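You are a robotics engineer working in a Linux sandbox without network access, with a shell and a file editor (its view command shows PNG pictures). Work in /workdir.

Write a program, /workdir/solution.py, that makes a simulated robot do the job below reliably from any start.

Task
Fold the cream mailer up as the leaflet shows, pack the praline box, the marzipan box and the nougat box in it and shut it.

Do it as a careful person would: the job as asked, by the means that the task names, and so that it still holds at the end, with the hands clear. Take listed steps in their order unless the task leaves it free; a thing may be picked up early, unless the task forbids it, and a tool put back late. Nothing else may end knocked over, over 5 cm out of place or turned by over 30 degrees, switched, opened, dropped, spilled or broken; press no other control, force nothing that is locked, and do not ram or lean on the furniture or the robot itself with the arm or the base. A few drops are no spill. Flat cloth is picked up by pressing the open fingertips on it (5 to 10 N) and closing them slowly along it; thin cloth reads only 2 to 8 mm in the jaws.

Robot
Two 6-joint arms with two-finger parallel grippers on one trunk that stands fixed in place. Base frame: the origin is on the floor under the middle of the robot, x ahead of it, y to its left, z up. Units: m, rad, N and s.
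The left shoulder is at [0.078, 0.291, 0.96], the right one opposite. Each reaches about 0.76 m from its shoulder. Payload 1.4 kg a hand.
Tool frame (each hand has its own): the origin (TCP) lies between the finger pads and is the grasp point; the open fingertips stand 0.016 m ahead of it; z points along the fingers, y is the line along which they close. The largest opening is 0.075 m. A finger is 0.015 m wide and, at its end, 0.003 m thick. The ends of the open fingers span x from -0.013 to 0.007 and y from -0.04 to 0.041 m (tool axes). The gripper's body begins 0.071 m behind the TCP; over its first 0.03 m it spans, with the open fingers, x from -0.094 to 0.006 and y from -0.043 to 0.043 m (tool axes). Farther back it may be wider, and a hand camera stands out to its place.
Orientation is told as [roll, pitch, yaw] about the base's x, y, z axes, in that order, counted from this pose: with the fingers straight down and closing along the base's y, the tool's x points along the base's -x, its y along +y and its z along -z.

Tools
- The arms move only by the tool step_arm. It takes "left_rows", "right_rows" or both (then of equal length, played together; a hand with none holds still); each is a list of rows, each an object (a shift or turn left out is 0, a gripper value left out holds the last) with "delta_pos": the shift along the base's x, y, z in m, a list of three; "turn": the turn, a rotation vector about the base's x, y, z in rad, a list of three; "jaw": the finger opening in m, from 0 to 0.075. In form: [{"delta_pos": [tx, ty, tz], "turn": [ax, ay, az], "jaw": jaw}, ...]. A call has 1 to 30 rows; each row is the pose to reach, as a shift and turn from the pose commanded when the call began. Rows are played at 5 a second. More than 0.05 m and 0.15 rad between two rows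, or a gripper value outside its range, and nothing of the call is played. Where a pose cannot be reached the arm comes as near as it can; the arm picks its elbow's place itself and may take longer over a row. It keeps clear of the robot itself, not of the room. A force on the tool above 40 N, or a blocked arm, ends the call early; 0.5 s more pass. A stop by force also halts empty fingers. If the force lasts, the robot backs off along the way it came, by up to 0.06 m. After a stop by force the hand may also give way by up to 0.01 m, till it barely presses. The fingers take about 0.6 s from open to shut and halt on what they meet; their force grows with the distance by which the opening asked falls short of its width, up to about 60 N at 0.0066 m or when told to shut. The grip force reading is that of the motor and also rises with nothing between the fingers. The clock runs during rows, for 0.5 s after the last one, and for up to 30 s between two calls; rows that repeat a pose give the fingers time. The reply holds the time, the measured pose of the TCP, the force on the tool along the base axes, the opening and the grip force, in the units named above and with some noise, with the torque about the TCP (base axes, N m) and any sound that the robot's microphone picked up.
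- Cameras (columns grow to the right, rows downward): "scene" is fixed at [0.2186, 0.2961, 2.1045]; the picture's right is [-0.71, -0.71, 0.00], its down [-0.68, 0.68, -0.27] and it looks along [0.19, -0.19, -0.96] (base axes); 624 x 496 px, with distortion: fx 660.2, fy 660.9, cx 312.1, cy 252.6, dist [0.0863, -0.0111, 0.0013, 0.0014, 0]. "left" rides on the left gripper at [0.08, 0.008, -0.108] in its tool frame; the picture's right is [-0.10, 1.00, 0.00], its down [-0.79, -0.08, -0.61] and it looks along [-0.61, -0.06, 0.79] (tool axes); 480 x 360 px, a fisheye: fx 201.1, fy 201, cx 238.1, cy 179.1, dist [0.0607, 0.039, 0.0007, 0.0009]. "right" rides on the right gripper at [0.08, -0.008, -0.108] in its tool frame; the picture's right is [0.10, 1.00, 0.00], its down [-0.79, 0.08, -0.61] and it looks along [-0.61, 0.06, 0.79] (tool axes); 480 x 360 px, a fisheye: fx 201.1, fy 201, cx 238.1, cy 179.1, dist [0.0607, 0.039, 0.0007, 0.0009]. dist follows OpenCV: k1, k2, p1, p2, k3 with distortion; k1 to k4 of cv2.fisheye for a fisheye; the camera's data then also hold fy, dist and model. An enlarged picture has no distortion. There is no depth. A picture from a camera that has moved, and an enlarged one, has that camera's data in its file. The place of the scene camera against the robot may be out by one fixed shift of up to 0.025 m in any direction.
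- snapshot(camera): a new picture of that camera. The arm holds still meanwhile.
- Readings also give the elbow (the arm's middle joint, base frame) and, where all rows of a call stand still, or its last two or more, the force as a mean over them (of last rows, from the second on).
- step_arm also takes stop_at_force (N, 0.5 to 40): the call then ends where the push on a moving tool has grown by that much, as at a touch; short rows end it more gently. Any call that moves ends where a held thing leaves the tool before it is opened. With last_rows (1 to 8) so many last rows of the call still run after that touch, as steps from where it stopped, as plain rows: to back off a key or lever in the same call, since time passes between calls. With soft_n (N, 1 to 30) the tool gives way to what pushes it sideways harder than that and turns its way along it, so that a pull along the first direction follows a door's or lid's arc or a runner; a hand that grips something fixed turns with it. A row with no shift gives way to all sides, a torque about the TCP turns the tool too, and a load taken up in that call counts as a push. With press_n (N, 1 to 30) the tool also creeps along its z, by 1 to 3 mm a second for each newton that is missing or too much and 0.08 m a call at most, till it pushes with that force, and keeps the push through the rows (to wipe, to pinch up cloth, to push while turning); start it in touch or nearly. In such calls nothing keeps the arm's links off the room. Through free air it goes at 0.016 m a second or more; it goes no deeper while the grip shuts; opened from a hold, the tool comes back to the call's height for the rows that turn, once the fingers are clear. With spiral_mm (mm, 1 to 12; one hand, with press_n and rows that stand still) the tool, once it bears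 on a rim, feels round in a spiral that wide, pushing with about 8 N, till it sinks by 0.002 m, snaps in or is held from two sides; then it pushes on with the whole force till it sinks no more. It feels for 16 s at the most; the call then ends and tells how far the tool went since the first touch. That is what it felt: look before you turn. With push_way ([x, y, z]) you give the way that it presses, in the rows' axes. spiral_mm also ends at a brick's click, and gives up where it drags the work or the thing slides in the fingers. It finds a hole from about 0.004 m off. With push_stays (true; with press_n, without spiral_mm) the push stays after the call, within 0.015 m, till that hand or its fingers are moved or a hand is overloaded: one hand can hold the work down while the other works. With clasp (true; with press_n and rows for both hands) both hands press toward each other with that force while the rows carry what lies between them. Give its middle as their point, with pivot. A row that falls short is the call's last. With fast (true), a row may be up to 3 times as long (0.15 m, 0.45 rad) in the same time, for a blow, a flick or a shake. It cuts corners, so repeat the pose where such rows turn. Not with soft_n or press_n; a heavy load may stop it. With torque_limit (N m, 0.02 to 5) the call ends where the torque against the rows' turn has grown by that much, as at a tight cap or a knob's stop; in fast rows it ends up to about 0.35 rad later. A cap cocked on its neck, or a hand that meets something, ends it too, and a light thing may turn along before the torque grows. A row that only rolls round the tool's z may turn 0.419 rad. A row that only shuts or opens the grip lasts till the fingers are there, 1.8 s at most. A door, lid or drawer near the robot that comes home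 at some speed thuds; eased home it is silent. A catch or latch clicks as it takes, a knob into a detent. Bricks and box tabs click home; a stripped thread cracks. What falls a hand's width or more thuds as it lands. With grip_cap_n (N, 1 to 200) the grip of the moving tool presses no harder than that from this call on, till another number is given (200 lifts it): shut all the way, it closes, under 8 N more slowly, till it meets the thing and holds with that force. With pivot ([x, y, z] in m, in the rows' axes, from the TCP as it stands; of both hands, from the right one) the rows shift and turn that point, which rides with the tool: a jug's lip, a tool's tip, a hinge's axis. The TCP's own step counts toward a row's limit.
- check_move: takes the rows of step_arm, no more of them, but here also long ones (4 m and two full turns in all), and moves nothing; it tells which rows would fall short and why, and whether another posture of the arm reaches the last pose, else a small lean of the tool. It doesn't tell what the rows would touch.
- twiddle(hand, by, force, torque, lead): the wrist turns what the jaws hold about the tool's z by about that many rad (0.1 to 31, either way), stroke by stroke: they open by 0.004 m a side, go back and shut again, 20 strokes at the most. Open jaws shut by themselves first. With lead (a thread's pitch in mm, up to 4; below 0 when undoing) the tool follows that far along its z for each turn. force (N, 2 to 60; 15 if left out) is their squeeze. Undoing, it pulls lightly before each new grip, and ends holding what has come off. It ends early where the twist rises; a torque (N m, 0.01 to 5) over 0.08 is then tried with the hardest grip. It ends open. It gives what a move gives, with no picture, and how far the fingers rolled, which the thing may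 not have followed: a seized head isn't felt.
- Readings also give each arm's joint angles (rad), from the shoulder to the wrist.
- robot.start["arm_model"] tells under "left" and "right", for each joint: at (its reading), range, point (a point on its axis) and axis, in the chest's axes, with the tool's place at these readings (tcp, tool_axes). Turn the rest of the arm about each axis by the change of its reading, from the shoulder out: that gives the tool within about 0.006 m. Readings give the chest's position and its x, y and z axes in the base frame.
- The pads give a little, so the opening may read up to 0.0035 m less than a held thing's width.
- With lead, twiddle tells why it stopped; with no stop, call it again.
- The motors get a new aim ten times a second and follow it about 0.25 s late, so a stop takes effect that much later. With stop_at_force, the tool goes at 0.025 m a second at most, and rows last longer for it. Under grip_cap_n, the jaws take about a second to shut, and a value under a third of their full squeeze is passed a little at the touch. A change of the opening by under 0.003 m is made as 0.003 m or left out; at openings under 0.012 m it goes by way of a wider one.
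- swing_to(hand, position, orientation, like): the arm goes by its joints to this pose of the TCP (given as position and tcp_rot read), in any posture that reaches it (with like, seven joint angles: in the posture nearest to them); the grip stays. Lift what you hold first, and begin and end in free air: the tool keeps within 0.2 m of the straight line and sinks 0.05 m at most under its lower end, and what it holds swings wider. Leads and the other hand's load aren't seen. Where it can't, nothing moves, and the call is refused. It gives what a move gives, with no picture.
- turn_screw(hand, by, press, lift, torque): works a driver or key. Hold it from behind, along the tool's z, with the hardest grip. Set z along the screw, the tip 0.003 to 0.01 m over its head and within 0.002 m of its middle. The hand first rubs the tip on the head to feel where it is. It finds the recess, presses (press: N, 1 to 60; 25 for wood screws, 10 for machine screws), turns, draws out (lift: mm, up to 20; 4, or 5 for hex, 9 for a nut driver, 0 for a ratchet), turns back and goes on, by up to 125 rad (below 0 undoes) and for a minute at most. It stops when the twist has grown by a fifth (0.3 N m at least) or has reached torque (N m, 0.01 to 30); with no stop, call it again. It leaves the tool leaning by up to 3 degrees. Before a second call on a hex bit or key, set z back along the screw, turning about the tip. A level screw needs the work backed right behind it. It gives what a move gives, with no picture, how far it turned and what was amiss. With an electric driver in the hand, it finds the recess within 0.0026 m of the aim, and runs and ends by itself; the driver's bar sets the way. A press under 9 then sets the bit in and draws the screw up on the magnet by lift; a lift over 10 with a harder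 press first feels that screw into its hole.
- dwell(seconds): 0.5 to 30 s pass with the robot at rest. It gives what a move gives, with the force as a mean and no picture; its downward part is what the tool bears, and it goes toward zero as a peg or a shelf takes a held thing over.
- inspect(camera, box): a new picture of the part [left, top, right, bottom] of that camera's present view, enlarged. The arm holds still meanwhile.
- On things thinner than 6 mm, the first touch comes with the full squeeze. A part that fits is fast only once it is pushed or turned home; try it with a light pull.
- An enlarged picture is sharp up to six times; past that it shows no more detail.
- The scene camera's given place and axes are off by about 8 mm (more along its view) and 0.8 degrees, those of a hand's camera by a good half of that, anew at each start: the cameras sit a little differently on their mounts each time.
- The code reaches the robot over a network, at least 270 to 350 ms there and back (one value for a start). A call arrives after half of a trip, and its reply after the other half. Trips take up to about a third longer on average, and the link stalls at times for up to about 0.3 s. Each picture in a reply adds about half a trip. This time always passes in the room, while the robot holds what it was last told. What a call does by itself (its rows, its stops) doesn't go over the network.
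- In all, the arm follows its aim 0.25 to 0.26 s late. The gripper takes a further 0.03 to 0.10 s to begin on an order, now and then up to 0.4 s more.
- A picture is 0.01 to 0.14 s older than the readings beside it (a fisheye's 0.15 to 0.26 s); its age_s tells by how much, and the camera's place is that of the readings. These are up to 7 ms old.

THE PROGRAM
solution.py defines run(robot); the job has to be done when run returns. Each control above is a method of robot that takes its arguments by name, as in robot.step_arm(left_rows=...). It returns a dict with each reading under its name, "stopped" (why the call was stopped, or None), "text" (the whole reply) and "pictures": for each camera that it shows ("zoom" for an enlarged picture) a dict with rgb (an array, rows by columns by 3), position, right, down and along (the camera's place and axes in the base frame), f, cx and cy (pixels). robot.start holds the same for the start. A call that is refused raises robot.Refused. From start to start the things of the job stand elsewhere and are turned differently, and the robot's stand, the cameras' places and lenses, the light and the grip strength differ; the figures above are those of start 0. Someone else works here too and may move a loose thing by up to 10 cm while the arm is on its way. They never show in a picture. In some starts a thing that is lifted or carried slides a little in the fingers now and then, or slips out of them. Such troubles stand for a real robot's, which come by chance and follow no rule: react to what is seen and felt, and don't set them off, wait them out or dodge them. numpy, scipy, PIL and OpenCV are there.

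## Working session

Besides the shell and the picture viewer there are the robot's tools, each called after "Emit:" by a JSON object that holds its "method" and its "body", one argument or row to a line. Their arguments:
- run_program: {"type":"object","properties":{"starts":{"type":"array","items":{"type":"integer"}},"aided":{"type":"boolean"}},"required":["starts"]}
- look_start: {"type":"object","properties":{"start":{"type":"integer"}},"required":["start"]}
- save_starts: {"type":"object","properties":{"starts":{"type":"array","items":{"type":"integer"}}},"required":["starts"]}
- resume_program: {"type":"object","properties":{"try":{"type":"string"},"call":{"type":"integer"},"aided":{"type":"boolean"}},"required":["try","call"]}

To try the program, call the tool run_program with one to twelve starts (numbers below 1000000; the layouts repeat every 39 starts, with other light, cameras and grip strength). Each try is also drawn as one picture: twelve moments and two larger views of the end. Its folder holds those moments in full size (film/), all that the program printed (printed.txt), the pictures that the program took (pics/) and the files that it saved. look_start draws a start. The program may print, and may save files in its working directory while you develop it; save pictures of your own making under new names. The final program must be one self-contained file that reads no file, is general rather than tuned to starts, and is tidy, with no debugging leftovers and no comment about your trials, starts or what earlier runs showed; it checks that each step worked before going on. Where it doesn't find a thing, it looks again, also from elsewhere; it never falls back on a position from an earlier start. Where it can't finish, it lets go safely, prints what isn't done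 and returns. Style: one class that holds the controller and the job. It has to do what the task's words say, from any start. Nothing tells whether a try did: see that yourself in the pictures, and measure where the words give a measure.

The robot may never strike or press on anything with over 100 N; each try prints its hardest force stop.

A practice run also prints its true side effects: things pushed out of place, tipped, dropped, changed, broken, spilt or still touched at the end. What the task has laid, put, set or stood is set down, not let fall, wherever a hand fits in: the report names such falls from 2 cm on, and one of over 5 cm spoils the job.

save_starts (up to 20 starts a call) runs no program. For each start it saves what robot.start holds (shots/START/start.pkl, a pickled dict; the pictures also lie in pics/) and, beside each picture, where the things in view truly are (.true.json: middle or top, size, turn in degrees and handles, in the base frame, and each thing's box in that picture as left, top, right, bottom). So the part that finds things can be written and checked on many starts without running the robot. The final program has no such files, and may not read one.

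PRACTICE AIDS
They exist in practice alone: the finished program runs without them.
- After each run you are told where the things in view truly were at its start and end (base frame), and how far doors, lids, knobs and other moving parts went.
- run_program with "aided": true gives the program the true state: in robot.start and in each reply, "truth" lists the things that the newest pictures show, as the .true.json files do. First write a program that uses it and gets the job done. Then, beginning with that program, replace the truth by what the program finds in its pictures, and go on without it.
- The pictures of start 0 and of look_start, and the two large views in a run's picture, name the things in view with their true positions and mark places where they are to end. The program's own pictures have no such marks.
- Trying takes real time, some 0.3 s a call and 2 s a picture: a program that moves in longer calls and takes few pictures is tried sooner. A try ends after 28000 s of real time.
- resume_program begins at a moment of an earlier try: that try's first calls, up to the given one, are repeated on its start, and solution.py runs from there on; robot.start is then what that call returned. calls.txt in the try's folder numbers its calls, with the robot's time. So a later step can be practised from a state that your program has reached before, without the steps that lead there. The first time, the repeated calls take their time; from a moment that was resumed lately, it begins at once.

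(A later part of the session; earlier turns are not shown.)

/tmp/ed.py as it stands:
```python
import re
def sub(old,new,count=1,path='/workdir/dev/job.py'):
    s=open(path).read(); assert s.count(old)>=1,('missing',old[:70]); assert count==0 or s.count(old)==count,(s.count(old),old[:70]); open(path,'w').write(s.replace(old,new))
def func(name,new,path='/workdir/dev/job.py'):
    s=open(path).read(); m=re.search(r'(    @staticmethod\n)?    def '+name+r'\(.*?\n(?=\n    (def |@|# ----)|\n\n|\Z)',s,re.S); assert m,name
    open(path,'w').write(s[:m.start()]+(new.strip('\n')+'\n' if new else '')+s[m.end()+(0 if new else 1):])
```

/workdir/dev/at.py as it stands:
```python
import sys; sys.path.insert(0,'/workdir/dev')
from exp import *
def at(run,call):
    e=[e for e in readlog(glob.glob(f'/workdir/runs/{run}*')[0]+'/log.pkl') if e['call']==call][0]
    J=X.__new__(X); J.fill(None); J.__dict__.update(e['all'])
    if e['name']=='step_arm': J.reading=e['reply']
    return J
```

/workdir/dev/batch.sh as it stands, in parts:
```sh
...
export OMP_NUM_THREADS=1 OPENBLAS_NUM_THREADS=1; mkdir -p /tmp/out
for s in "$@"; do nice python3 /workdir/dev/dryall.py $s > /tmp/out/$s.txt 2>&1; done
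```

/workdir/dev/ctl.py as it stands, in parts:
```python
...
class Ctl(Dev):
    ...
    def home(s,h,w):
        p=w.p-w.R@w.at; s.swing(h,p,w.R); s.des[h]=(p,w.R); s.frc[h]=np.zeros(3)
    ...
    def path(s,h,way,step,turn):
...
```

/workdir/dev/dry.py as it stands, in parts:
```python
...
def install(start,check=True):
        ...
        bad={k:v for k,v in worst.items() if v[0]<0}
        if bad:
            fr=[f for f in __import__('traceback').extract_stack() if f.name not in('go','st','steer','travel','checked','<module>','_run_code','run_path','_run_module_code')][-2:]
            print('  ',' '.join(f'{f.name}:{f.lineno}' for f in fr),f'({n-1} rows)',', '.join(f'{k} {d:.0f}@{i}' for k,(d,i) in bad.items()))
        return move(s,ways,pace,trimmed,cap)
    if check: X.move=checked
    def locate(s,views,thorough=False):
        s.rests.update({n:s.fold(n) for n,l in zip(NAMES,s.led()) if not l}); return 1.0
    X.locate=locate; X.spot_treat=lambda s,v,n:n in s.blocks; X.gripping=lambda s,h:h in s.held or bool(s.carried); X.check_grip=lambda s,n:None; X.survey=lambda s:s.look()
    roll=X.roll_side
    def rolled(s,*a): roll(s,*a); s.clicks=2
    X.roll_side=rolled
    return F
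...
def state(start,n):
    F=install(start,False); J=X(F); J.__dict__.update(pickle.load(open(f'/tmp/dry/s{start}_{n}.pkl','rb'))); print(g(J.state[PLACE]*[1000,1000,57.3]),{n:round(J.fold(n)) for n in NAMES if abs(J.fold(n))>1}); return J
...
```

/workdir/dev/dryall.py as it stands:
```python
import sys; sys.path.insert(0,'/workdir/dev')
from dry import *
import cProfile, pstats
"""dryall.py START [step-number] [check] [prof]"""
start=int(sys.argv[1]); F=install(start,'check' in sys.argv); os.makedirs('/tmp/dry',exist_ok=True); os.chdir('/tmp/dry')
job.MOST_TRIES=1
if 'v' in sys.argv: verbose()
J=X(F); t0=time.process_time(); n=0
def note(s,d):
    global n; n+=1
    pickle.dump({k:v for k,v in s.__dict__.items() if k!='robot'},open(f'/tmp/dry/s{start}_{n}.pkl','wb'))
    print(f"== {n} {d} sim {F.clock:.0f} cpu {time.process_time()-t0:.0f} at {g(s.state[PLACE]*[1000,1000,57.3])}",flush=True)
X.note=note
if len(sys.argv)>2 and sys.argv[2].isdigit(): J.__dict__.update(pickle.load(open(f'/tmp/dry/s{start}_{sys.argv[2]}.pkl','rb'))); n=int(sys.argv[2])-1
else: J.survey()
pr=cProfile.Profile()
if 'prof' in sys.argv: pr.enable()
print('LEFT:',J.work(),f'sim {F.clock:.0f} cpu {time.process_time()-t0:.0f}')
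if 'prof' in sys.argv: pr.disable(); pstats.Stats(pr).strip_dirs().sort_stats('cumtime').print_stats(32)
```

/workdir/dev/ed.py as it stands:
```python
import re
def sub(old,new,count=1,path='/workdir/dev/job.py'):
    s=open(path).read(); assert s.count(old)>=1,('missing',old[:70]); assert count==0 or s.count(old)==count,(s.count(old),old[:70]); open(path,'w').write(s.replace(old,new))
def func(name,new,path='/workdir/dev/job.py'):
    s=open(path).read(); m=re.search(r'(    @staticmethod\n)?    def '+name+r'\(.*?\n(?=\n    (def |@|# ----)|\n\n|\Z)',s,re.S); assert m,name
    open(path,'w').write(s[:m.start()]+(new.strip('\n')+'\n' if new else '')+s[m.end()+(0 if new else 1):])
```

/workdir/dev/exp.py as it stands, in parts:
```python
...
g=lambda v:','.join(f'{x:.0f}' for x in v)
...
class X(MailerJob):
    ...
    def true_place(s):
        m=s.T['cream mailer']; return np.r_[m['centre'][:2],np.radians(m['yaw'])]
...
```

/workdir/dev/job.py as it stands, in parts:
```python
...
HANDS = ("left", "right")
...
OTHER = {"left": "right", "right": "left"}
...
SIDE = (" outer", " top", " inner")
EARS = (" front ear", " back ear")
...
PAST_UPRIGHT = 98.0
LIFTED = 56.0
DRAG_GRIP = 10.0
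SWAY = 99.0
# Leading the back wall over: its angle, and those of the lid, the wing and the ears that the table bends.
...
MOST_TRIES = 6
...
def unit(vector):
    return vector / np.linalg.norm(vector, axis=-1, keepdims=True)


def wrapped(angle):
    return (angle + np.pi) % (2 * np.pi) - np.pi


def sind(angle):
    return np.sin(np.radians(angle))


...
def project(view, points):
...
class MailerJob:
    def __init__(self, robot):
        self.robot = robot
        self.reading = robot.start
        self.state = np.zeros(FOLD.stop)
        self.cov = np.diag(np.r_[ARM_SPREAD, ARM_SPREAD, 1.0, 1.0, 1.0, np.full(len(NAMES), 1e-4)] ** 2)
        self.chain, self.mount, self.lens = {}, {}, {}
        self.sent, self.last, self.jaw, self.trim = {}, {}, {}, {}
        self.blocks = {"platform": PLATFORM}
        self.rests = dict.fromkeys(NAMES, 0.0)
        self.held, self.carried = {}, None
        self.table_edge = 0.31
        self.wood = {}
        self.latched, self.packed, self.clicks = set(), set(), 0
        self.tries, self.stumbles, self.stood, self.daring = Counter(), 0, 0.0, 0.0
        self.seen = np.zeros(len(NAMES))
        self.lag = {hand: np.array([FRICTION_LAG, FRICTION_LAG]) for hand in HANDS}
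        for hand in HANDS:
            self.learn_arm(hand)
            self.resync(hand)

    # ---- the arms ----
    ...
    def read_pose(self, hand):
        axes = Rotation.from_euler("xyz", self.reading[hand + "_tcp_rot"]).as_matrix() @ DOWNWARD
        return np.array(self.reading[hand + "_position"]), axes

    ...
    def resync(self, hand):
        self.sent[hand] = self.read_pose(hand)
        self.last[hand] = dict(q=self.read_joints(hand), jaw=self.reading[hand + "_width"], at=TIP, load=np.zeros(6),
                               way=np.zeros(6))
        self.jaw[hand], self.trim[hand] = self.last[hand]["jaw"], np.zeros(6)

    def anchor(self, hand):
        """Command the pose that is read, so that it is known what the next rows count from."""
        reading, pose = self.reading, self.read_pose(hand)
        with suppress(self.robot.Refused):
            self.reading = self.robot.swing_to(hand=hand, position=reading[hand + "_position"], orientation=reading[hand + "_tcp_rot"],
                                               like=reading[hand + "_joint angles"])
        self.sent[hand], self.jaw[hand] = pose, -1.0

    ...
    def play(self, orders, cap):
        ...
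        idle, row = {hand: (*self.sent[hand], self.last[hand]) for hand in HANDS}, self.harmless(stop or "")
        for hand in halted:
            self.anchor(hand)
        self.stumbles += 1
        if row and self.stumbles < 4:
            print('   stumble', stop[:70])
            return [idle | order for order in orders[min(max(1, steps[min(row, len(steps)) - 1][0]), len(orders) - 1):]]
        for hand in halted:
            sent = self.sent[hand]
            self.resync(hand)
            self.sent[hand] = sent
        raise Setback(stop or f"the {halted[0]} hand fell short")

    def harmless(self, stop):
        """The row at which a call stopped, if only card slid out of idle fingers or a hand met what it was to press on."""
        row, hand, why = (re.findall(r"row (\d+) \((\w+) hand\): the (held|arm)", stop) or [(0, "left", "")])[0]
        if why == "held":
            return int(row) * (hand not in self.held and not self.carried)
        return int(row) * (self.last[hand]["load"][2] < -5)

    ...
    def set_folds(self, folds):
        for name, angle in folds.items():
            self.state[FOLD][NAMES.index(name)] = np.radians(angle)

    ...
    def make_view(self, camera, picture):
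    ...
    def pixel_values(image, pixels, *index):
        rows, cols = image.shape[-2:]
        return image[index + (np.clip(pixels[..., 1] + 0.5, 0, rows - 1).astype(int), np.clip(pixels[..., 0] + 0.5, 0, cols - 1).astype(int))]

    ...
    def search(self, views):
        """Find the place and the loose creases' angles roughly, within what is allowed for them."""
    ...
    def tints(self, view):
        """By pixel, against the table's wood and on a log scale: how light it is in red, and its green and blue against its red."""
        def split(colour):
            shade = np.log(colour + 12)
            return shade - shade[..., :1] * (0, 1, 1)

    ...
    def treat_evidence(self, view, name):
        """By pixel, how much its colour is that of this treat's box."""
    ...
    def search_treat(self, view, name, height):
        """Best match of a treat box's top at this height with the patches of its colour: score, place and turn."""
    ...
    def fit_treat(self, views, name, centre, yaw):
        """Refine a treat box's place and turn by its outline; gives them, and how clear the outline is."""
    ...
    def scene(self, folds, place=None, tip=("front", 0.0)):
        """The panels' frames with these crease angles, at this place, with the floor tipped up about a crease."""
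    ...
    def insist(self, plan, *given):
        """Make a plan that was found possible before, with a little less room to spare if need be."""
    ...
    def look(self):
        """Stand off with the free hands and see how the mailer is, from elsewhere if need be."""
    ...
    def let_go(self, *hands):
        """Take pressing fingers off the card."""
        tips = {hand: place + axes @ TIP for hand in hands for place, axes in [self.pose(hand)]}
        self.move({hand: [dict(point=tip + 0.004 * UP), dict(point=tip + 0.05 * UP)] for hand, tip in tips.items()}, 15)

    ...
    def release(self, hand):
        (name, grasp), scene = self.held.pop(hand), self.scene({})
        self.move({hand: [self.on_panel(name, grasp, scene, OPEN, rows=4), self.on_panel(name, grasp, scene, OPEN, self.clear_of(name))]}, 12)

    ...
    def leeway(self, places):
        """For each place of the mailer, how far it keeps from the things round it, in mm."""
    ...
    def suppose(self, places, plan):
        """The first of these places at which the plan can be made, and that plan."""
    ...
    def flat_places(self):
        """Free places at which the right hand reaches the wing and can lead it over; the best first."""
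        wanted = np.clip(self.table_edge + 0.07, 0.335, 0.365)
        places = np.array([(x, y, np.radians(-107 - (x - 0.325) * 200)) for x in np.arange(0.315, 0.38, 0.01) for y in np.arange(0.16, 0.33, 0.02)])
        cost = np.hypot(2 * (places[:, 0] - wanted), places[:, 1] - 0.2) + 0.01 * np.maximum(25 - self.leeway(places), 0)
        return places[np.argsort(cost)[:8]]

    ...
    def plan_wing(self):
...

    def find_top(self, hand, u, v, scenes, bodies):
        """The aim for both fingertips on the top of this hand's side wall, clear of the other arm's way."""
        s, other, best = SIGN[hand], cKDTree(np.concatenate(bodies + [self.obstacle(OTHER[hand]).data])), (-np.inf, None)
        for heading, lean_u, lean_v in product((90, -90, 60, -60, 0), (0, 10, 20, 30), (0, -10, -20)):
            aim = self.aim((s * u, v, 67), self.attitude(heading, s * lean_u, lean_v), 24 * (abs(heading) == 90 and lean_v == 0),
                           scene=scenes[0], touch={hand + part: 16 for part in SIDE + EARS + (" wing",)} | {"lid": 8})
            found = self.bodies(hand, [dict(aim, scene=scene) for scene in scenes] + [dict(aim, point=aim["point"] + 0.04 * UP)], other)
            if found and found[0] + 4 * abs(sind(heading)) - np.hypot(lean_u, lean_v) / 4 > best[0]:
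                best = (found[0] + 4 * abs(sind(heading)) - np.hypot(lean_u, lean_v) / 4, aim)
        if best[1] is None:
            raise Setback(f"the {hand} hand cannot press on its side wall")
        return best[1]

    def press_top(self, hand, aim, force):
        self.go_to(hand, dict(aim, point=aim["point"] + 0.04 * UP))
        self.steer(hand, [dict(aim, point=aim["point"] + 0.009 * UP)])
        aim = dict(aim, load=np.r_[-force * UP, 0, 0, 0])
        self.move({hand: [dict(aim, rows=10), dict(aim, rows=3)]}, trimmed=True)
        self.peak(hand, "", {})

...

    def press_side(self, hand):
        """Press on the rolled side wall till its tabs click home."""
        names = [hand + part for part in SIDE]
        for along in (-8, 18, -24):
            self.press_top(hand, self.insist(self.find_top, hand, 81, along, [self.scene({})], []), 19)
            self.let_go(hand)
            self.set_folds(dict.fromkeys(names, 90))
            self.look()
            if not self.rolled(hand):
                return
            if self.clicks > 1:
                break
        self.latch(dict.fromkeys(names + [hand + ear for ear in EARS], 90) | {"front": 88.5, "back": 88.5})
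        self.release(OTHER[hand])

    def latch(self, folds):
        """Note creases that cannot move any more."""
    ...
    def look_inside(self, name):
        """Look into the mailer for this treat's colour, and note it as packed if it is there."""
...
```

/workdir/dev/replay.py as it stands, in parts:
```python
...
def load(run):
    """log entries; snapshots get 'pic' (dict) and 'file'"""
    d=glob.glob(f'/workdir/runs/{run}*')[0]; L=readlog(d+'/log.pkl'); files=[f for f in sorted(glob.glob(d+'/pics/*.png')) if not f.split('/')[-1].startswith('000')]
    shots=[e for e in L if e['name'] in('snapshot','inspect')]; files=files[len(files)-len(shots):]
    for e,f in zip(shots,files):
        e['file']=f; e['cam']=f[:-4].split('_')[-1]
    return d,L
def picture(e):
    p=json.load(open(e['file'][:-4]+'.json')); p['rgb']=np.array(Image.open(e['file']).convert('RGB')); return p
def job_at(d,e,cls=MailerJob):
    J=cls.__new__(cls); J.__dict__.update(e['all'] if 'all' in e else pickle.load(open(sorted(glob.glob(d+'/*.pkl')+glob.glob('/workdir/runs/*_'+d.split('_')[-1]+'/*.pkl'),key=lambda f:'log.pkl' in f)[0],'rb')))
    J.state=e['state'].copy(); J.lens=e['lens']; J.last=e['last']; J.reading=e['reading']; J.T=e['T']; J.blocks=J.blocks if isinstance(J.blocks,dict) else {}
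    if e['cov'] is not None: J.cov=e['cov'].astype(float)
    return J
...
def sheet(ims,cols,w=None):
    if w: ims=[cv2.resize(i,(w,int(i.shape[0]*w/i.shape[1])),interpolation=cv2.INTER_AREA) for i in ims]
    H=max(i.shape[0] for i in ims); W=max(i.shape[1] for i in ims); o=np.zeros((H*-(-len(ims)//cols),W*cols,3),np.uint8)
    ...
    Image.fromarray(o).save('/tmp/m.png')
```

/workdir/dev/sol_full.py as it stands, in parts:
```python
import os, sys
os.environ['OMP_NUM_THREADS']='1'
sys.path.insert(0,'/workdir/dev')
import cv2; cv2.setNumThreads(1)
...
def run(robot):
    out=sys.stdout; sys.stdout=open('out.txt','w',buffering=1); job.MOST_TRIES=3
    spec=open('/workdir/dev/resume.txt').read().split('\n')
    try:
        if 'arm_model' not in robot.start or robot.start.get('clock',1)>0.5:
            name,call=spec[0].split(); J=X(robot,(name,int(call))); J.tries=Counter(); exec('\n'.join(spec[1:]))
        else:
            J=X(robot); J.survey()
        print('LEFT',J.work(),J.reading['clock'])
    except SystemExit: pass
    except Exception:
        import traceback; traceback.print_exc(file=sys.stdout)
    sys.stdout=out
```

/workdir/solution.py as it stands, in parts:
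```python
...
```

```bash
cd /workdir; cat > /tmp/e.py <<'E'
import sys; sys.path.insert(0,'/workdir/dev')
from ed import *
sub('''        self.sent[hand] = self.read_pose(hand)
        self.last[hand] = dict(q''','''        self.last[hand] = dict(q''')
sub('''            sent = self.sent[hand]
            self.resync(hand)
            self.sent[hand] = sent
''','''            self.resync(hand)
''')
func('press_side','''
    def press_side(self, hand):
        """Press on the rolled side wall, here and there, till both its tabs have clicked home."""
        names, tries = [hand + part for part in SIDE], self.tries[f"pressing the {hand} side home"]
        if self.clicks < 2 and tries < MOST_TRIES:
            self.press_top(hand, self.insist(self.find_top, hand, *TOP_SPOTS[tries - 1], [self.scene({})], [], 4.5), 19)
            self.let_go(hand)
            self.set_folds(dict.fromkeys(names, 90))
            return
        self.latch(dict.fromkeys(names + [hand + ear for ear in EARS], 90) | {"front": 88.5, "back": 88.5})
        self.release(OTHER[hand])
''')
sub('LIFTED = 56.0\n','LIFTED = 56.0\nTOP_SPOTS = [(81, -8), (78, 16), (83, -22), (80, 24), (77, -14)]\n')
sub('def find_top(self, hand, u, v, scenes, bodies):','def find_top(self, hand, u, v, scenes, bodies, inset=0.0):')
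sub('''            aim = self.aim((s * u, v, 67), self.attitude''','''            spot = (s * (u - inset * abs(sind(heading)) * min(lean_u / 15, 1)), v, 67)
            aim = self.aim(spot, self.attitude''')
sub("job.MOST_TRIES=3","job.MOST_TRIES=4",path='/workdir/dev/sol_full.py')
sub("job.MOST_TRIES=1\n","job.MOST_TRIES=1\n",path='/workdir/dev/dryall.py')
E
python3 /tmp/e.py; cp dev/sol_full.py solution.py
python3 dev/dryall.py 12 2>&1 | tail -42 | cut -c1-150
```

```text
Traceback (most recent call last):
  File "/workdir/dev/dryall.py", line 15, in <module>
    else: J.survey()
          ~~~~~~~~^^
  File "/workdir/dev/dry.py", line 94, in <lambda>
    X.locate=locate; X.spot_treat=lambda s,v,n:n in s.blocks; X.gripping=lambda s,h:h in s.held or bool(s.carried); X.check_grip=lambda s,n:None; X.su
                                                                                                                                                      
  File "/workdir/dev/job.py", line 1224, in look
    self.park(hand, first)
    ~~~~~~~~~^^^^^^^^^^^^^
  File "/workdir/dev/job.py", line 1087, in park
    if self.get_to(hand, self.vantage(hand, middle, *way)):
       ~~~~~~~~~~~^^^^^^^^^^^^^^^^^^^^^^^^^^^^^^^^^^^^^^^^
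  File "/workdir/dev/job.py", line 1066, in get_to
    self.go_to(hand, aim)
    ~~~~~~~~~~^^^^^^^^^^^
  File "/workdir/dev/job.py", line 1060, in go_to
    self.travel({hand: best[1]})
    ~~~~~~~~~~~^^^^^^^^^^^^^^^^^
  File "/workdir/dev/job.py", line 427, in travel
    self.move(ways)
    ~~~~~~~~~^^^^^^
  File "/workdir/dev/job.py", line 422, in move
    orders = self.play(orders, cap)
  File "/workdir/dev/job.py", line 471, in play
    steps, calls = list(self.cut_up(orders[:30]))[:30], {}
                   ~~~~^^^^^^^^^^^^^^^^^^^^^^^^^^
  File "/workdir/dev/job.py", line 462, in cut_up
    gaps = {hand: (place - poses[hand][0], turn_of(axes @ poses[hand][1].T)) for hand, (place, axes, _) in order.items()}
                           ~~~~~^^^^^^
KeyError: 'left'
```

```bash
cd /workdir; sed -n '91,120p' dev/dry.py | cut -c1-700; python3 - <<'E'
import sys; sys.path.insert(0,'/workdir/dev')
from ed import sub
sub("X.survey=lambda s:s.look()","X.survey=lambda s:([s.anchor(h) for h in HANDS],s.look())",path='/workdir/dev/dry.py')
E
```

```text
    if check: X.move=checked
    def locate(s,views,thorough=False):
        s.rests.update({n:s.fold(n) for n,l in zip(NAMES,s.led()) if not l}); return 1.0
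    X.locate=locate; X.spot_treat=lambda s,v,n:n in s.blocks; X.gripping=lambda s,h:h in s.held or bool(s.carried); X.check_grip=lambda s,n:None; X.survey=lambda s:s.look()
    roll=X.roll_side
    def rolled(s,*a): roll(s,*a); s.clicks=2
    X.roll_side=rolled
    return F
def verbose():
    sup=X.suppose
    def suppose(s,places,plan):
        def p():
            try: return plan()
            except Setback as e: print('     at',g(s.state[PLACE]*[1000,1000,57.3]),e); raise
        if len(places)==0: print('     no places')
        return sup(s,places,p)
    X.suppose=suppose
def state(start,n):
    F=install(start,False); J=X(F); J.__dict__.update(pickle.load(open(f'/tmp/dry/s{start}_{n}.pkl','rb'))); print(g(J.state[PLACE]*[1000,1000,57.3]),{n:round(J.fold(n)) for n in NAMES if abs(J.fold(n))>1}); return J
if __name__=='__main__':
    F=install(int(sys.argv[1]) if len(sys.argv)>1 else 4); os.makedirs('/tmp/dry',exist_ok=True); os.chdir('/tmp/dry')
    runpy.run_path('/workdir/solution.py')['run'](F); print('dry time',round(F.clock))
```

```bash
cd /workdir; python3 - <<'E'
import sys; sys.path.insert(0,'/workdir/dev')
from ed import sub
sub("    roll=X.roll_side\n","    X.look_inside=lambda s,n:(s.packed.add(n),s.blocks.pop(n,None))\n    roll=X.roll_side\n",path='/workdir/dev/dry.py')
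E
(python3 dev/dryall.py 12 > /tmp/o12.txt 2>&1 &  python3 dev/dryall.py 28 v > /tmp/o28.txt 2>&1; wait); grep -v "^swing" /tmp/o12.txt | tail -42 | cut -c1-130; head -30 /tmp/o28.txt | cut -c1-150
```

```text
== 1 raising the wing sim 15 cpu 0 at 421,167,-84
wing [ 17.2 -24.1  95.5] [ 17.  -34.   92.5] hold [-50. 181.   4.] 10.000000000000085
== 2 raising the back wall sim 101 cpu 8 at 355,200,-113
back 162.0 [113.1 184.8   0. ] [-1.  -0.3  0. ] [-30. -34.   4.]
crease [420. 200. -92.] 75.0 [-65. -82.   4.] [-37.3 -48.6  79. ]
== 3 raising the front wall sim 226 cpu 14 at 420,200,-92
front [0.4 0.9 0. ] 76 112 hold [64. -8.  4.] [ 38.3 -33.3  86.2]
== 4 holding the front wall for the right side sim 281 cpu 15 at 420,200,-92
side [395. 110. -90.] [ -43.3 -101.8    0. ] [0.6 0.8 0. ]
== 5 turning the right front ear in sim 304 cpu 22 at 395,110,-90
== 6 turning the right back ear in sim 334 cpu 25 at 395,110,-90
== 7 rolling the right side up sim 369 cpu 28 at 395,110,-90
roll (-15, -15, 20)
== 8 pressing the right side home sim 434 cpu 30 at 395,110,-90
== 9 holding the front wall for the left side sim 444 cpu 30 at 395,110,-90
side [395. 110. -90.] [  26.2 -106.     0. ] [-0.8  0.6  0. ]
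== 10 turning the left front ear in sim 458 cpu 35 at 395,110,-90
== 11 turning the left back ear in sim 487 cpu 38 at 395,110,-90
== 12 rolling the left side up sim 525 cpu 42 at 395,110,-90
roll (-15, -15, 20)
== 13 pressing the left side home sim 569 cpu 43 at 395,110,-90
== 14 packing the praline box sim 579 cpu 43 at 395,110,-90
praline box (0, 34, 0, 0) 15
== 15 packing the marzipan box sim 625 cpu 43 at 395,110,-90
marzipan box (0, 27, 0, 0) -15
== 16 packing the nougat box sim 673 cpu 44 at 395,110,-90
nougat box (0, 27, 0, 0) 0
== 17 folding the tuck sim 720 cpu 44 at 395,110,-90
flaps lid -18 [ 68. 161.   0.] [-1.  -0.2  0. ]
== 18 folding the right wing sim 807 cpu 58 at 395,110,-90
flaps tuck -29.000000000000004 [-23.  268.5   0. ] [ 0.8 -0.6  0. ]
== 19 shutting the lid sim 864 cpu 66 at 395,110,-90
shut left (-10, -90, -16)
LEFT: None sim 921 cpu 66
== 1 raising the wing sim 12 cpu 0 at 397,241,-155
wing [ 17.2 -24.1  95.5] [ 17.2 -24.1  95.5] hold [-50. 181.   4.] 10.00000000000005
== 2 raising the back wall sim 101 cpu 8 at 315,200,-105
back 162.0 [114.2 172.8   0. ] [-0.9 -0.4  0. ] [ -0. -42.   4.]
crease [420. 200. -92.] 75.0 [-65. -82.   4.] [-37.3 -48.6  79. ]
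== 3 raising the front wall sim 229 cpu 14 at 420,200,-92
front [0.4 0.9 0. ] 76 112 hold [64. -8.  4.] [ 38.3 -33.3  86.2]
== 4 holding the front wall for the right side sim 284 cpu 15 at 420,200,-92
side [395. 190. -90.] [ -43.3 -101.8    0. ] [0.6 0.8 0. ]
== 5 turning the right front ear in sim 305 cpu 22 at 395,190,-90
swing right front ear 78,-18,60 78,-18,60 78,-18,60 79,-0,62 78,18,60 78,18,60 78,18,60 78,18,60
== 6 turning the right back ear in sim 340 cpu 25 at 395,190,-90
swing right back ear 64,19,75 64,19,75 64,19,75 64,0,77 64,-19,75 64,-19,75 64,-19,75 47,-20,86 46,-39,80 46,-39,80
== 7 rolling the right side up sim 374 cpu 28 at 395,190,-90
swing back 91,16,39 91,16,39
roll (-15, -15, 36)
== 8 pressing the right side home sim 441 cpu 29 at 395,190,-90
== 9 holding the front wall for the left side sim 450 cpu 29 at 395,190,-90
side [395. 110. -90.] [  43.3 -101.8    0. ] [-0.6  0.8  0. ]
== 10 turning the left front ear in sim 470 cpu 35 at 395,110,-90
swing left front ear -64,-19,75 -64,-19,75 -64,-19,75 -64,-19,75 -64,0,77 -64,19,75 -64,19,75 -64,19,75
== 11 turning the left back ear in sim 499 cpu 37 at 395,110,-90
swing left back ear -47,-0,88 -47,20,86 -47,20,86 -64,19,75 -64,-0,77 -64,-0,77 -64,-0,77 -64,-0,77 -64,-19,75 -62,-37,69
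== 12 rolling the left side up sim 536 cpu 40 at 395,110,-90
roll (-15, -15, 20)
== 13 pressing the left side home sim 580 cpu 41 at 395,110,-90
== 14 packing the praline box sim 590 cpu 41 at 395,110,-90
praline box (180, 27, 0, 0) 15
== 15 packing the marzipan box sim 639 cpu 42 at 395,110,-90
marzipan box (180, 27, 0, 0) -15
```

```bash
cd /workdir; head -14 runs/063_start28/out.txt | cut -c1-220; cat > /tmp/a.py <<'E'
import sys; sys.path.insert(0,'/workdir/dev')
from at import *
import re
n=int(re.search(r'== #(\d+)',open(glob.glob('/workdir/runs/063_start28')[0]+'/out.txt').read())[1])
J=at('063_start28',n)
print(n,J.table_edge,g(J.state[PLACE]*[1000,1000,57.3]),g(J.true_place()*[1000,1000,57.3]))
for k,b in J.blocks.items(): print(k,g(b[0]*1000),round(b[1]*57.3),g(b[2]*1000), g(np.array(J.T[k]['centre'])*1000) if k in J.T else '')
P=J.flat_places(); print(P*[1000,1000,57.3],J.leeway(P))
for p in P:
    try: J.suppose([p],J.plan_wing); print('ok')
    except Setback as e:
        s=J.state.copy(); J.state[PLACE]=p
        try: J.plan_wing()
        except Setback as e: print(g(p*[1000,1000,57.3]),e)
        J.state=s
for h in HANDS: print(h,J.state[ARM[h]][:12]*1000)
E
python3 /tmp/a.py
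```

```text
blank 0.27 400,275,-156 blank 0.74 400,275,-156 blank 0.41 400,275,-156 left 6 seat 1.0 0.39/0.97 0.50/0.98 0.42/0.98 0.40/0.96 0.43/0.95 0.06/0.90 
blank 0.41 400,275,-156 blank 0.36 400,275,-156 right 6 seat 1.0 0.48/0.93 0.48/0.92 0.38/0.95 0.33/0.95 0.38/0.97 0.32/0.90 
0.47/0.97 pra 0.46/0.37 mar 0.99/0.78 nou 0.07/0.00 pra 0.45/0.26 mar 1.00/0.79 nou 0.08/0.00 pra 0.47/0.39 mar 1.00/0.80 nou 0.87/0.80 #48 lr fit93 397,241,-155 e7,3,0
== #48 103s raising the wing
Setback in raising the wing: the hands find no place where they can work on the mailer.
#52 lr fit94 397,241,-155 e7,3,0
== #52 108s raising the wing
Setback in raising the wing: the hands find no place where they can work on the mailer.
#56 rl fit95 397,241,-155 e7,3,0
== #56 112s raising the wing
Setback in raising the wing: the hands find no place where they can work on the mailer.
#60 rl fit94 397,241,-155 e7,2,0
LEFT raising the wing 116.4
48 0.19600000000000012 404,242,-155 397,241,-155
platform -100,0,500 0 262,600,367 
leaflet 782,208,720 5 100,237,300 
praline box 752,545,729 136 20,37,10 450,-134,739
marzipan box 375,-139,738 1 20,38,8 372,-138,738
nougat box 297,-145,738 3 19,36,8 294,-142,738
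board 524,200,725 1 277,410,5 
[[ 335.  200. -109.]
 [ 335.  220. -109.]
 [ 325.  200. -107.]
 [ 335.  180. -109.]
 [ 345.  200. -111.]
 [ 325.  180. -107.]
 [ 325.  220. -107.]
 [ 345.  180. -111.]] [-10. -10. -10. -10. -10. -10. -10. -10.]
335,200,-109 the right hand cannot get at the wing
335,220,-109 the right hand cannot get at the wing
325,200,-107 the right hand cannot get at the wing
335,180,-109 the right hand cannot get at the wing
345,200,-111 the right hand cannot get at the wing
325,180,-107 the right hand cannot get at the wing
325,220,-107 the right hand cannot get at the wing
345,180,-111 the right hand cannot get at the wing
left [  1.    1.4  -8.2 -27.1  15.5   9.3  -3.5   2.7   1.    4.  -11.   -1.1]
right [ -5.5  -0.5   3.3   1.7 -24.7   2.1   3.5  -2.8   0.5  -6.9  -8.1  -6. ]
```

```bash
cd /workdir; cat > /tmp/a.py <<'E'
import sys; sys.path.insert(0,'/workdir/dev')
from replay import *
ims=[]
for run,lo,hi in (('063_start28',38,45),('063_start7',38,50),('063_start5',340,342)):
    d,L=load(run)
    S=[e for e in L if 'file' in e and lo<=e['call']<=hi and e['cam']=='right']
    print([e['call'] for e in S])
    for e in S[:2 if run!='063_start7' else 1]:
        J=job_at(d,e); v=J.make_view('right',picture(e)); ev=J.treat_evidence(v,'praline box')
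        im=v['rgb'].copy(); cv2.putText(im,str(e['call']),(4,14),0,.5,(255,255,0),1); ims.append(np.r_[im,np.uint8(np.dstack([ev]*3)*255)])
sheet(ims[:4],4,400)
E
python3 /tmp/a.py
```

```text
[40, 42, 44]
[41, 50]
[340, 342]
```

View /tmp/m.png

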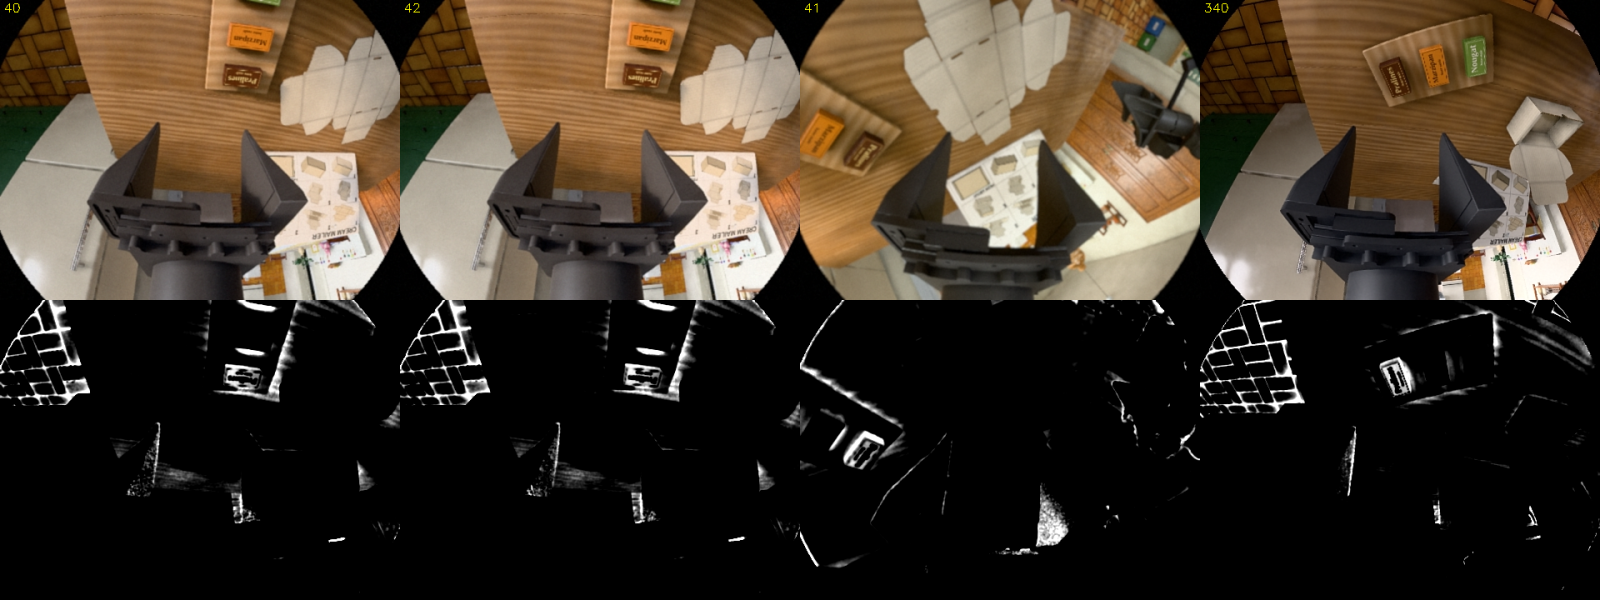

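```bash
cd /workdir; cat > /tmp/tt.py <<'E'
import sys; sys.path.insert(0,'/workdir/dev')
from replay import *
import os
def cases():
    if os.path.exists('/tmp/tcases.pkl'): return pickle.load(open('/tmp/tcases.pkl','rb'))
    out=[]; lay=pickle.load(open('/workdir/dev/layouts.pkl','rb'))
    for d in sorted(glob.glob('/workdir/runs/063*')+glob.glob('/workdir/runs/058*')+glob.glob('/workdir/runs/056*')):
        run=d.split('/')[-1]; d,L=load(run); n=int(run.split('start')[1]); seen=set()
        for e in L:
            if e.get('cam')=='right' and 'file' in e and 'all' in e and e['all'].get('table_edge',0.31)!=0.31:
                J=job_at(d,e); p=picture(e); v=J.make_view('right',p); c=np.array(e['T'].get('praline box',lay[n]['praline box'])['centre']); r=unit(c-v['place']); px=project(v,c[None])
                key=tuple(np.round(v['place']*30))
                if -r[2]>0.72 and J.pixel_values(v['free'],px)[0]>0 and c[2]>0.735 and key not in seen and not J.carried:
                    seen.add(key); out.append((f'{run[2:]}#{e["call"]}',{k:w for k,w in J.__dict__.items() if k not in('robot','T')},v,{k:e['T'].get(k,lay[n][k]) for k in TREATS},J.state[PLACE][:2]-e['T']['cream mailer']['centre'][:2]))
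    from dry import EDGES
    for n in range(39):
        st=pickle.load(open(f'/workdir/shots/{n}/start.pkl','rb')); J=MailerJob(type('R',(),dict(start=st))); J.table_edge=EDGES[n]/1000; v=J.make_view('right',st['pictures']['right']); c=np.array(lay[n]['praline box']['centre'])
        if -unit(c-v['place'])[2]>0.6 and J.pixel_values(v['free'],project(v,c[None]))[0]>0: out.append((f's{n}',{k:w for k,w in J.__dict__.items() if k!='robot'},v,{k:lay[n][k] for k in TREATS},None))
    pickle.dump(out,open('/tmp/tcases.pkl','wb')); return out
def test(name='praline box',show=True):
    rows=[]
    for tag,dd,v,T,e in cases():
        J=MailerJob.__new__(MailerJob); J.__dict__.update(dd); t=np.array(T[name]['centre']); v=dict(v)
        if J.pixel_values(v['free'],project(v,t[None]))[0]==0 or -unit(t-v['place'])[2]<0.6: continue
        s,c,y=J.search_treat(v,name,TABLE+.022); k,c,y=J.fit_treat([v],name,np.r_[c[:2],t[2]],y); d=(c-t)[:2]-(0 if e is None else e)
        dy=np.degrees(wrapped(2*(y-np.radians(T[name]['yaw'])))/2)
        w=dict(v); w['free']=v['free'].copy(); cv2.fillConvexPoly(w['free'],cv2.convexHull(np.int32(project(v,c+.05*BALL*[1,1,.2]))),0)
        f,c2,y2=J.search_treat(w,name,TABLE+.022); k2=J.fit_treat([w],name,np.r_[c2[:2],t[2]],y2)[0]
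        rows.append((s,k,f,k2,np.linalg.norm(d)*1000,abs(dy),e is not None))
        if show and (s<.55 or k<.4 or f>.35 and k2>.3 or np.linalg.norm(d)>(.04 if e is None else .007)): print(tag,f'{s:.2f}/{k:.2f} false {f:.2f}/{k2:.2f}',g(d*1000),round(dy),end=' | ')
    R=np.array(rows); np.set_printoptions(precision=2); print('\n',name,len(R),'min',R[:,:2].min(0),'med',np.median(R[:,:2],0),'false max',R[:,2:4].max(0),'err',np.median(R[R[:,6]>0,4:6],0),R[R[:,6]>0,4:6].max(0))
if __name__=='__main__':
    for n in sys.argv[1:]: test(n+' box')
E
python3 /tmp/tt.py praline | cut -c1-1500
```

```text
6_start0#37 0.47/0.43 false 0.28/0.31 -3,-2 0 | 6_start19#41 0.49/0.36 false 0.46/0.30 4,0 6 | 8_start0#37 0.46/0.43 false 0.28/0.22 -2,-3 -1 | 8_start19#41 0.48/0.33 false 0.46/0.30 3,0 4 | 3_start0#37 0.47/0.50 false 0.19/0.08 3,5 -1 | 3_start23#37 0.51/0.58 false 0.20/0.23 1,-3 0 | 3_start23#231 0.25/0.50 false 0.21/0.09 13,7 4 | 3_start23#365 0.24/0.49 false 0.23/0.23 5,-6 4 | 3_start23#369 0.54/0.48 false 0.16/0.13 2,-3 0 | 3_start23#371 0.46/0.52 false 0.20/0.28 0,0 0 | 3_start28#40 0.46/0.37 false 0.33/0.30 47,-386 -1 | 3_start28#44 0.47/0.38 false 0.36/0.52 277,653 -47 | 3_start28#48 0.33/0.30 false 0.22/0.45 -8,93 90 | 3_start5#48 0.29/0.13 false 0.20/0.24 28,118 67 | 3_start5#50 0.49/0.44 false 0.23/0.31 3,-0 -1 | 3_start5#340 0.47/0.40 false 0.19/0.13 1,-3 0 | 3_start5#342 0.40/0.44 false 0.10/0.00 2,-3 0 | 3_start7#37 0.48/0.53 false 0.16/0.07 -2,-5 0 | 3_start7#41 0.37/0.41 false 0.12/0.09 -1,0 -3 | 3_start7#164 0.45/0.52 false 0.14/0.16 9,7 0 | 3_start7#200 0.27/0.29 false 0.10/0.14 -54,230 -46 | 3_start7#224 0.43/0.51 false 0.17/0.07 -3,-1 -2 | s0 0.48/0.54 false 0.12/0.05 1,-24 1 | s1 0.30/0.70 false 0.25/0.08 11,-2 1 | s3 0.47/0.39 false 0.32/0.26 -5,7 -2 | s4 0.52/0.36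 false 0.20/0.11 4,23 87 | s5 0.51/0.34 false 0.30/0.11 1,2 6 | s7 0.37/0.53 false 0.11/0.15 -1,-16 -2 | s8 0.51/0.45 false 0.24/0.13 -13,-15 -4 | s9 0.53/0.57 false 0.24/0.13 4,9 4 | s10 0.39/0.14 false 0.39/0.42 -155,91 48 | s11 0.44/0.53 false 0.17/0.07 11,7 -6 | s14 0.52/0.54 false 0.32/0.1
 praline box 49 min [0.24 0.13] med [0.47 0.45] false max [0.46 0.52] err [3.85 1.09] [709.54  89.61]
```

```bash
cd /workdir; cat > /tmp/t2.py <<'E'
import sys; sys.path.insert(0,'/tmp')
from tt import *
def make(k,lim,gl):
    def treat_evidence(self, view, name):
        def above(value, limit, width): return np.clip((value - limit) / width + 0.5, 0, 1)
        plain=cv2.morphologyEx(view['smooth'],cv2.MORPH_OPEN,cv2.getStructuringElement(cv2.MORPH_ELLIPSE,(k,k)))
        light, green, blue = np.moveaxis(self.tints(dict(view,smooth=plain)), -1, 0)
        weight = np.float32(view["free"]) * (blue < 0.3) + 1e-3
        light = light - cv2.blur(light * weight, (91, 91)) / cv2.blur(weight, (91, 91))
        return above(-light, lim, 0.3) * above(-blue, -0.4, 0.2) * above(-green, gl, 0.1)
    return treat_evidence
for a in ((7,.28,-.02),(11,.28,-.02),(11,.28,.03),(11,.2,.03),(15,.28,0.0)):
    MailerJob.treat_evidence=make(*a); print(a,end=''); test(show=False)
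MailerJob.treat_evidence=make(11,.28,0.02); test()
E
python3 /tmp/t2.py | cut -c1-1200
```

```text
(7, 0.28, -0.02)
 praline box 49 min [0.26 0.12] med [0.52 0.44] false max [0.45 0.36] err [3.69 1.04] [388.56  64.43]
(11, 0.28, -0.02)
 praline box 49 min [0.26 0.11] med [0.55 0.4 ] false max [0.42 0.43] err [3.83 0.84] [237.58  78.78]
(11, 0.28, 0.03)
 praline box 49 min [0.19 0.12] med [0.55 0.41] false max [0.37 0.45] err [4.71 0.72] [235.63  64.15]
(11, 0.2, 0.03)
 praline box 49 min [0.24 0.23] med [0.69 0.52] false max [0.47 0.49] err [4.52 0.55] [235.15  46.03]
(15, 0.28, 0.0)
 praline box 49 min [0.24 0.1 ] med [0.55 0.38] false max [0.49 0.32] err [3.96 0.86] [236.12  85.92]
6_start0#37 0.63/0.37 false 0.24/0.29 -2,-3 1 | 6_start19#41 0.48/0.31 false 0.32/0.12 4,-3 1 | 8_start0#37 0.63/0.38 false 0.27/0.21 -2,-4 1 | 8_start19#41 0.48/0.31 false 0.31/0.28 3,-3 1 | 3_start23#231 0.36/0.46 false 0.16/0.07 13,6 4 | 3_start23#365 0.38/0.45 false 0.22/0.15 5,-7 4 | 3_start23#369 0.74/0.39 false 0.14/0.19 2,-4 1 | 3_start28#40 0.42/0.16 false 0.36/0.31 4,-8 -65 | 3_start28#44 0.50/0.41 false 0.34/0.15 -4,-3 -4 | 3_start28#48 0.44/0.46 false 0.23/0.23 -1,0 -1 | 3_start5#48 0.23/0.11 false 0.19/0.26 27,113 63 | 3_start5#342 0.48/0.40 false 0.10/0.27 2,-3 0 | 3_start7#41 0.42/0.41 false 0.09/0.10 1,0 1 | 3_start7#164 0.48/0.46 false 0.09/0.14 11,7 1 | 3_start7#200 0.21/0.25 false 0.11/0.13 -54,229 -46 | 3_start7#224 0.49/0.44 false 0.08/0.23 -1,-2 0 | s0 0.63/0.39 false 0.11/0.01 1,-24 1 | s1 0.39/0.67 false 0.19/0.07 12,-2 1 | s3 0.61/0.36 false 0.35/0.27 -6,5 -3 | s4 0.48/0.22 false 0.15/0.06 7,22 35 | s5 0.69/0.35 false 0.21/0.10 1,2 8 | s7 0.49/0.51 false 0.09/0.07 1,-16 -1 | s8 0.63/0.39 false 0.23/0.12 -11,-15 -3 | s10 0.49/0.36 false 0.31/0.18 11,-5 -6 | s17 0.27/0.37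 false 0.07/0.00 -4,19 13 | s22 0.75/0.53 false 0.14/0.25 40,-25 -2 | s24 0.34/0.27 false
 praline box 49 min [0.21 0.11] med [0.55 0.41] false max [0.36 0.45] err [4.43 0.84] [235.63  64.72]
```

```bash
cd /workdir; cat > /tmp/t3.py <<'E'
import sys; sys.path.insert(0,'/tmp')
from tt import *
ims=[]
want=('3_start28#40','3_start5#48','3_start7#200','8_start19#41','s4','s17','s24','s10','3_start23#371','3_start5#342')
for tag,dd,v,T,e in cases():
    if tag not in want: continue
    J=MailerJob.__new__(MailerJob); J.__dict__.update(dd); t=np.array(T['praline box']['centre'])
    x,y=project(v,t[None])[0].astype(int); L=J.tints(v)
    def crop(im): return cv2.resize(cv2.getRectSubPix(np.uint8(np.clip(im,0,255)),(100,100),(int(x),int(y))),(160,160),interpolation=cv2.INTER_CUBIC)
    col=[crop(v['rgb'])]+[crop(np.dstack([128+k*L[...,i]]*3)) for i,k in ((0,130),(1,500),(2,250))]
    im=np.concatenate(col); cv2.putText(im,tag,(2,12),0,.42,(255,255,0),1); ims.append(im)
sheet(ims,10)
E
python3 /tmp/t3.py
```

```text
(no output)
```

View /tmp/m.png

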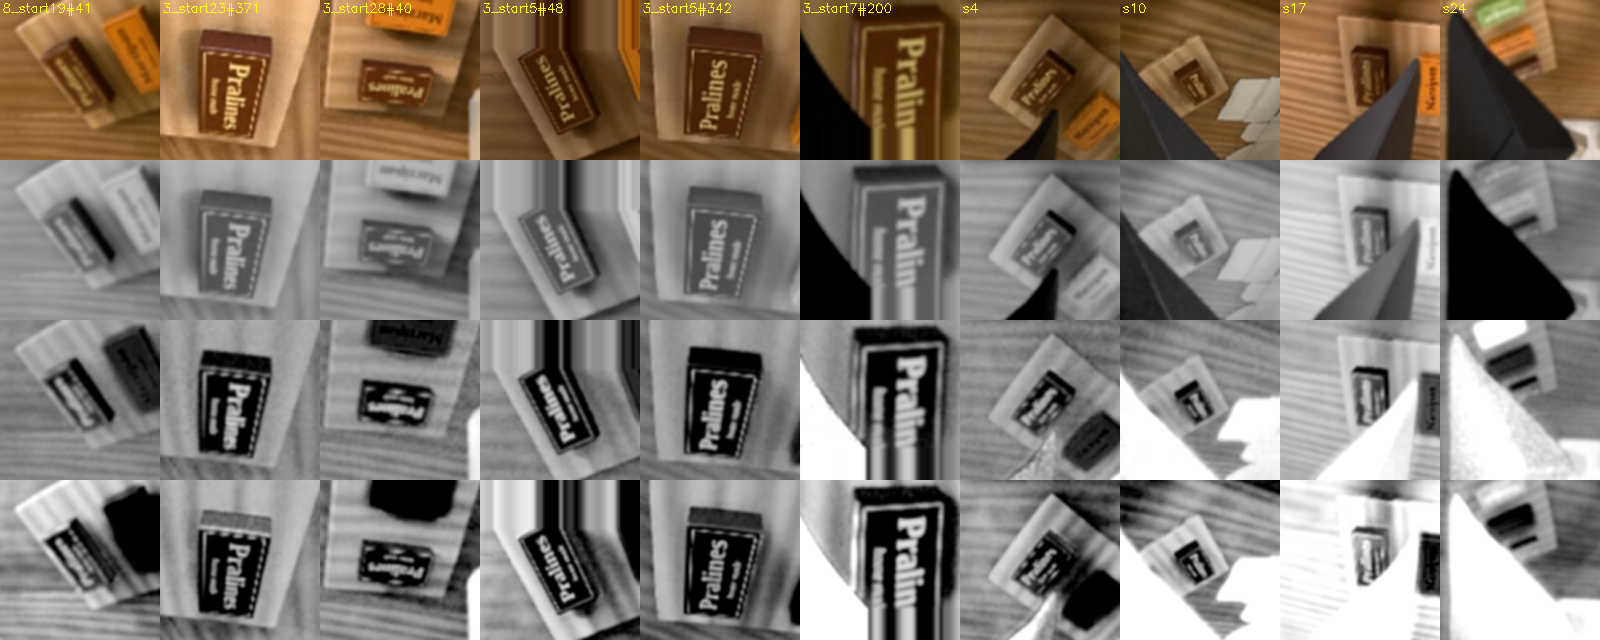

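```bash
cd /workdir; cat > /tmp/t2.py <<'E'
import sys; sys.path.insert(0,'/tmp')
from tt import *
def make(k,gl,ll,local):
    def treat_evidence(self, view, name):
        def above(value, limit, width): return np.clip((value - limit) / width + 0.5, 0, 1)
        light, green, blue = np.moveaxis(self.tints(view), -1, 0)
        weight = np.float32(view["free"]) * (blue < 0.3+local) + 1e-3
        light = light - cv2.blur(light * weight, (91, 91)) / cv2.blur(weight, (91, 91))
        if local: green = green - cv2.blur(green * weight, (91, 91)) / cv2.blur(weight, (91, 91))
        light, green = (cv2.morphologyEx(part, cv2.MORPH_OPEN, cv2.getStructuringElement(cv2.MORPH_ELLIPSE,(k,k))) for part in (light, green))
        return above(-green, gl, 0.12) * above(-light, ll, 0.2)
    return treat_evidence
for a in ((9,.09,.08,0),(13,.09,.08,0),(13,.13,.08,0),(13,.1,.08,.3),(13,.1,.0,.3),(17,.1,.05,.3)):
    MailerJob.treat_evidence=make(*a); print(a,end=''); test(show=False)
MailerJob.treat_evidence=make(13,.1,0.08,.3); test()
E
python3 /tmp/t2.py | cut -c1-1100
```

```text
(9, 0.09, 0.08, 0)
 praline box 49 min [0.23 0.3 ] med [0.79 0.61] false max [0.7  0.49] err [4.83 0.3 ] [13.42  4.22]
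(13, 0.09, 0.08, 0)
 praline box 49 min [0.28 0.28] med [0.84 0.61] false max [0.58 0.49] err [4.83 0.48] [13.2   8.82]
(13, 0.13, 0.08, 0)
 praline box 49 min [0.19 0.21] med [0.76 0.51] false max [0.53 0.52] err [4.92 0.76] [15.04  4.22]
(13, 0.1, 0.08, 0.3)
 praline box 49 min [0.23 0.23] med [0.82 0.55] false max [0.52 0.62] err [5.03 0.57] [15.23  4.22]
(13, 0.1, 0.0, 0.3)
 praline box 49 min [0.24 0.35] med [0.78 0.55] false max [0.55 0.57] err [5.07 0.57] [15.23  4.22]
(17, 0.1, 0.05, 0.3)
 praline box 49 min [0.3  0.21] med [0.68 0.51] false max [0.63 0.54] err [5.55 0.81] [388.97  84.14]
6_start19#41 0.57/0.35 false 0.33/0.30 10,-4 0 | 8_start19#41 0.57/0.35 false 0.33/0.29 9,-4 0 | 3_start23#231 0.65/0.51 false 0.31/0.15 12,4 4 | 3_start23#365 0.63/0.47 false 0.28/0.13 4,-8 4 | 3_start28#44 0.70/0.47 false 0.52/0.34 -5,-3 -2 | 3_start7#37 0.71/0.39 false 0.14/0.14 -0,0 0 | 3_start7#41 0.66/0.38 false 0.31/0.20 4,-0 1 | 3_start7#164 0.54/0.38 false 0.19/0.22 14,6 2 | 3_start7#200 0.23/0.54 false 0.06/0.15 4,-4 -2 | 3_start7#224 0.57/0.35 false 0.31/0.26 2,-2 2 | s1 0.44/0.61 false 0.33/0.22 13,-2 1 | s7 0.62/0.39 false 0.21/0.12 4,-16 3 | s8 0.61/0.23 false 0.45/0.62 -20,-24 28 | s9 0.73/0.55 false 0.46/0.32 8,7 -3 | s11 0.94/0.58 false 0.42/0.39 11,6 -6 | s14 0.55/0.37 false 0.42/0.28 5,-16 7 | s17 0.45/0.67 false 0.26/0.20 -2,17 -1 | s22 0.86/0.73 false 0.18/0.33 38,-30 -2 | s23 0.95/0.67 false 0.43/0.45 -12,-7 2 | s24 0.45/0.52 false 0.36/0.27 -124,-372 54 | s25 0.94/0.57 false 0.40/0.36 -8,9 -2 | s29 0.70/0.49 false 0.44/0.42 -8,16 3 | s35 0.84/0.49 false 0.40/0.38 6,-1 -2 | 
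 praline box 49 min [0.23 0.23] med [0.82 0.55] false max [0.52 0.62] err [5.03 0.57] [15.23  4.22]
```

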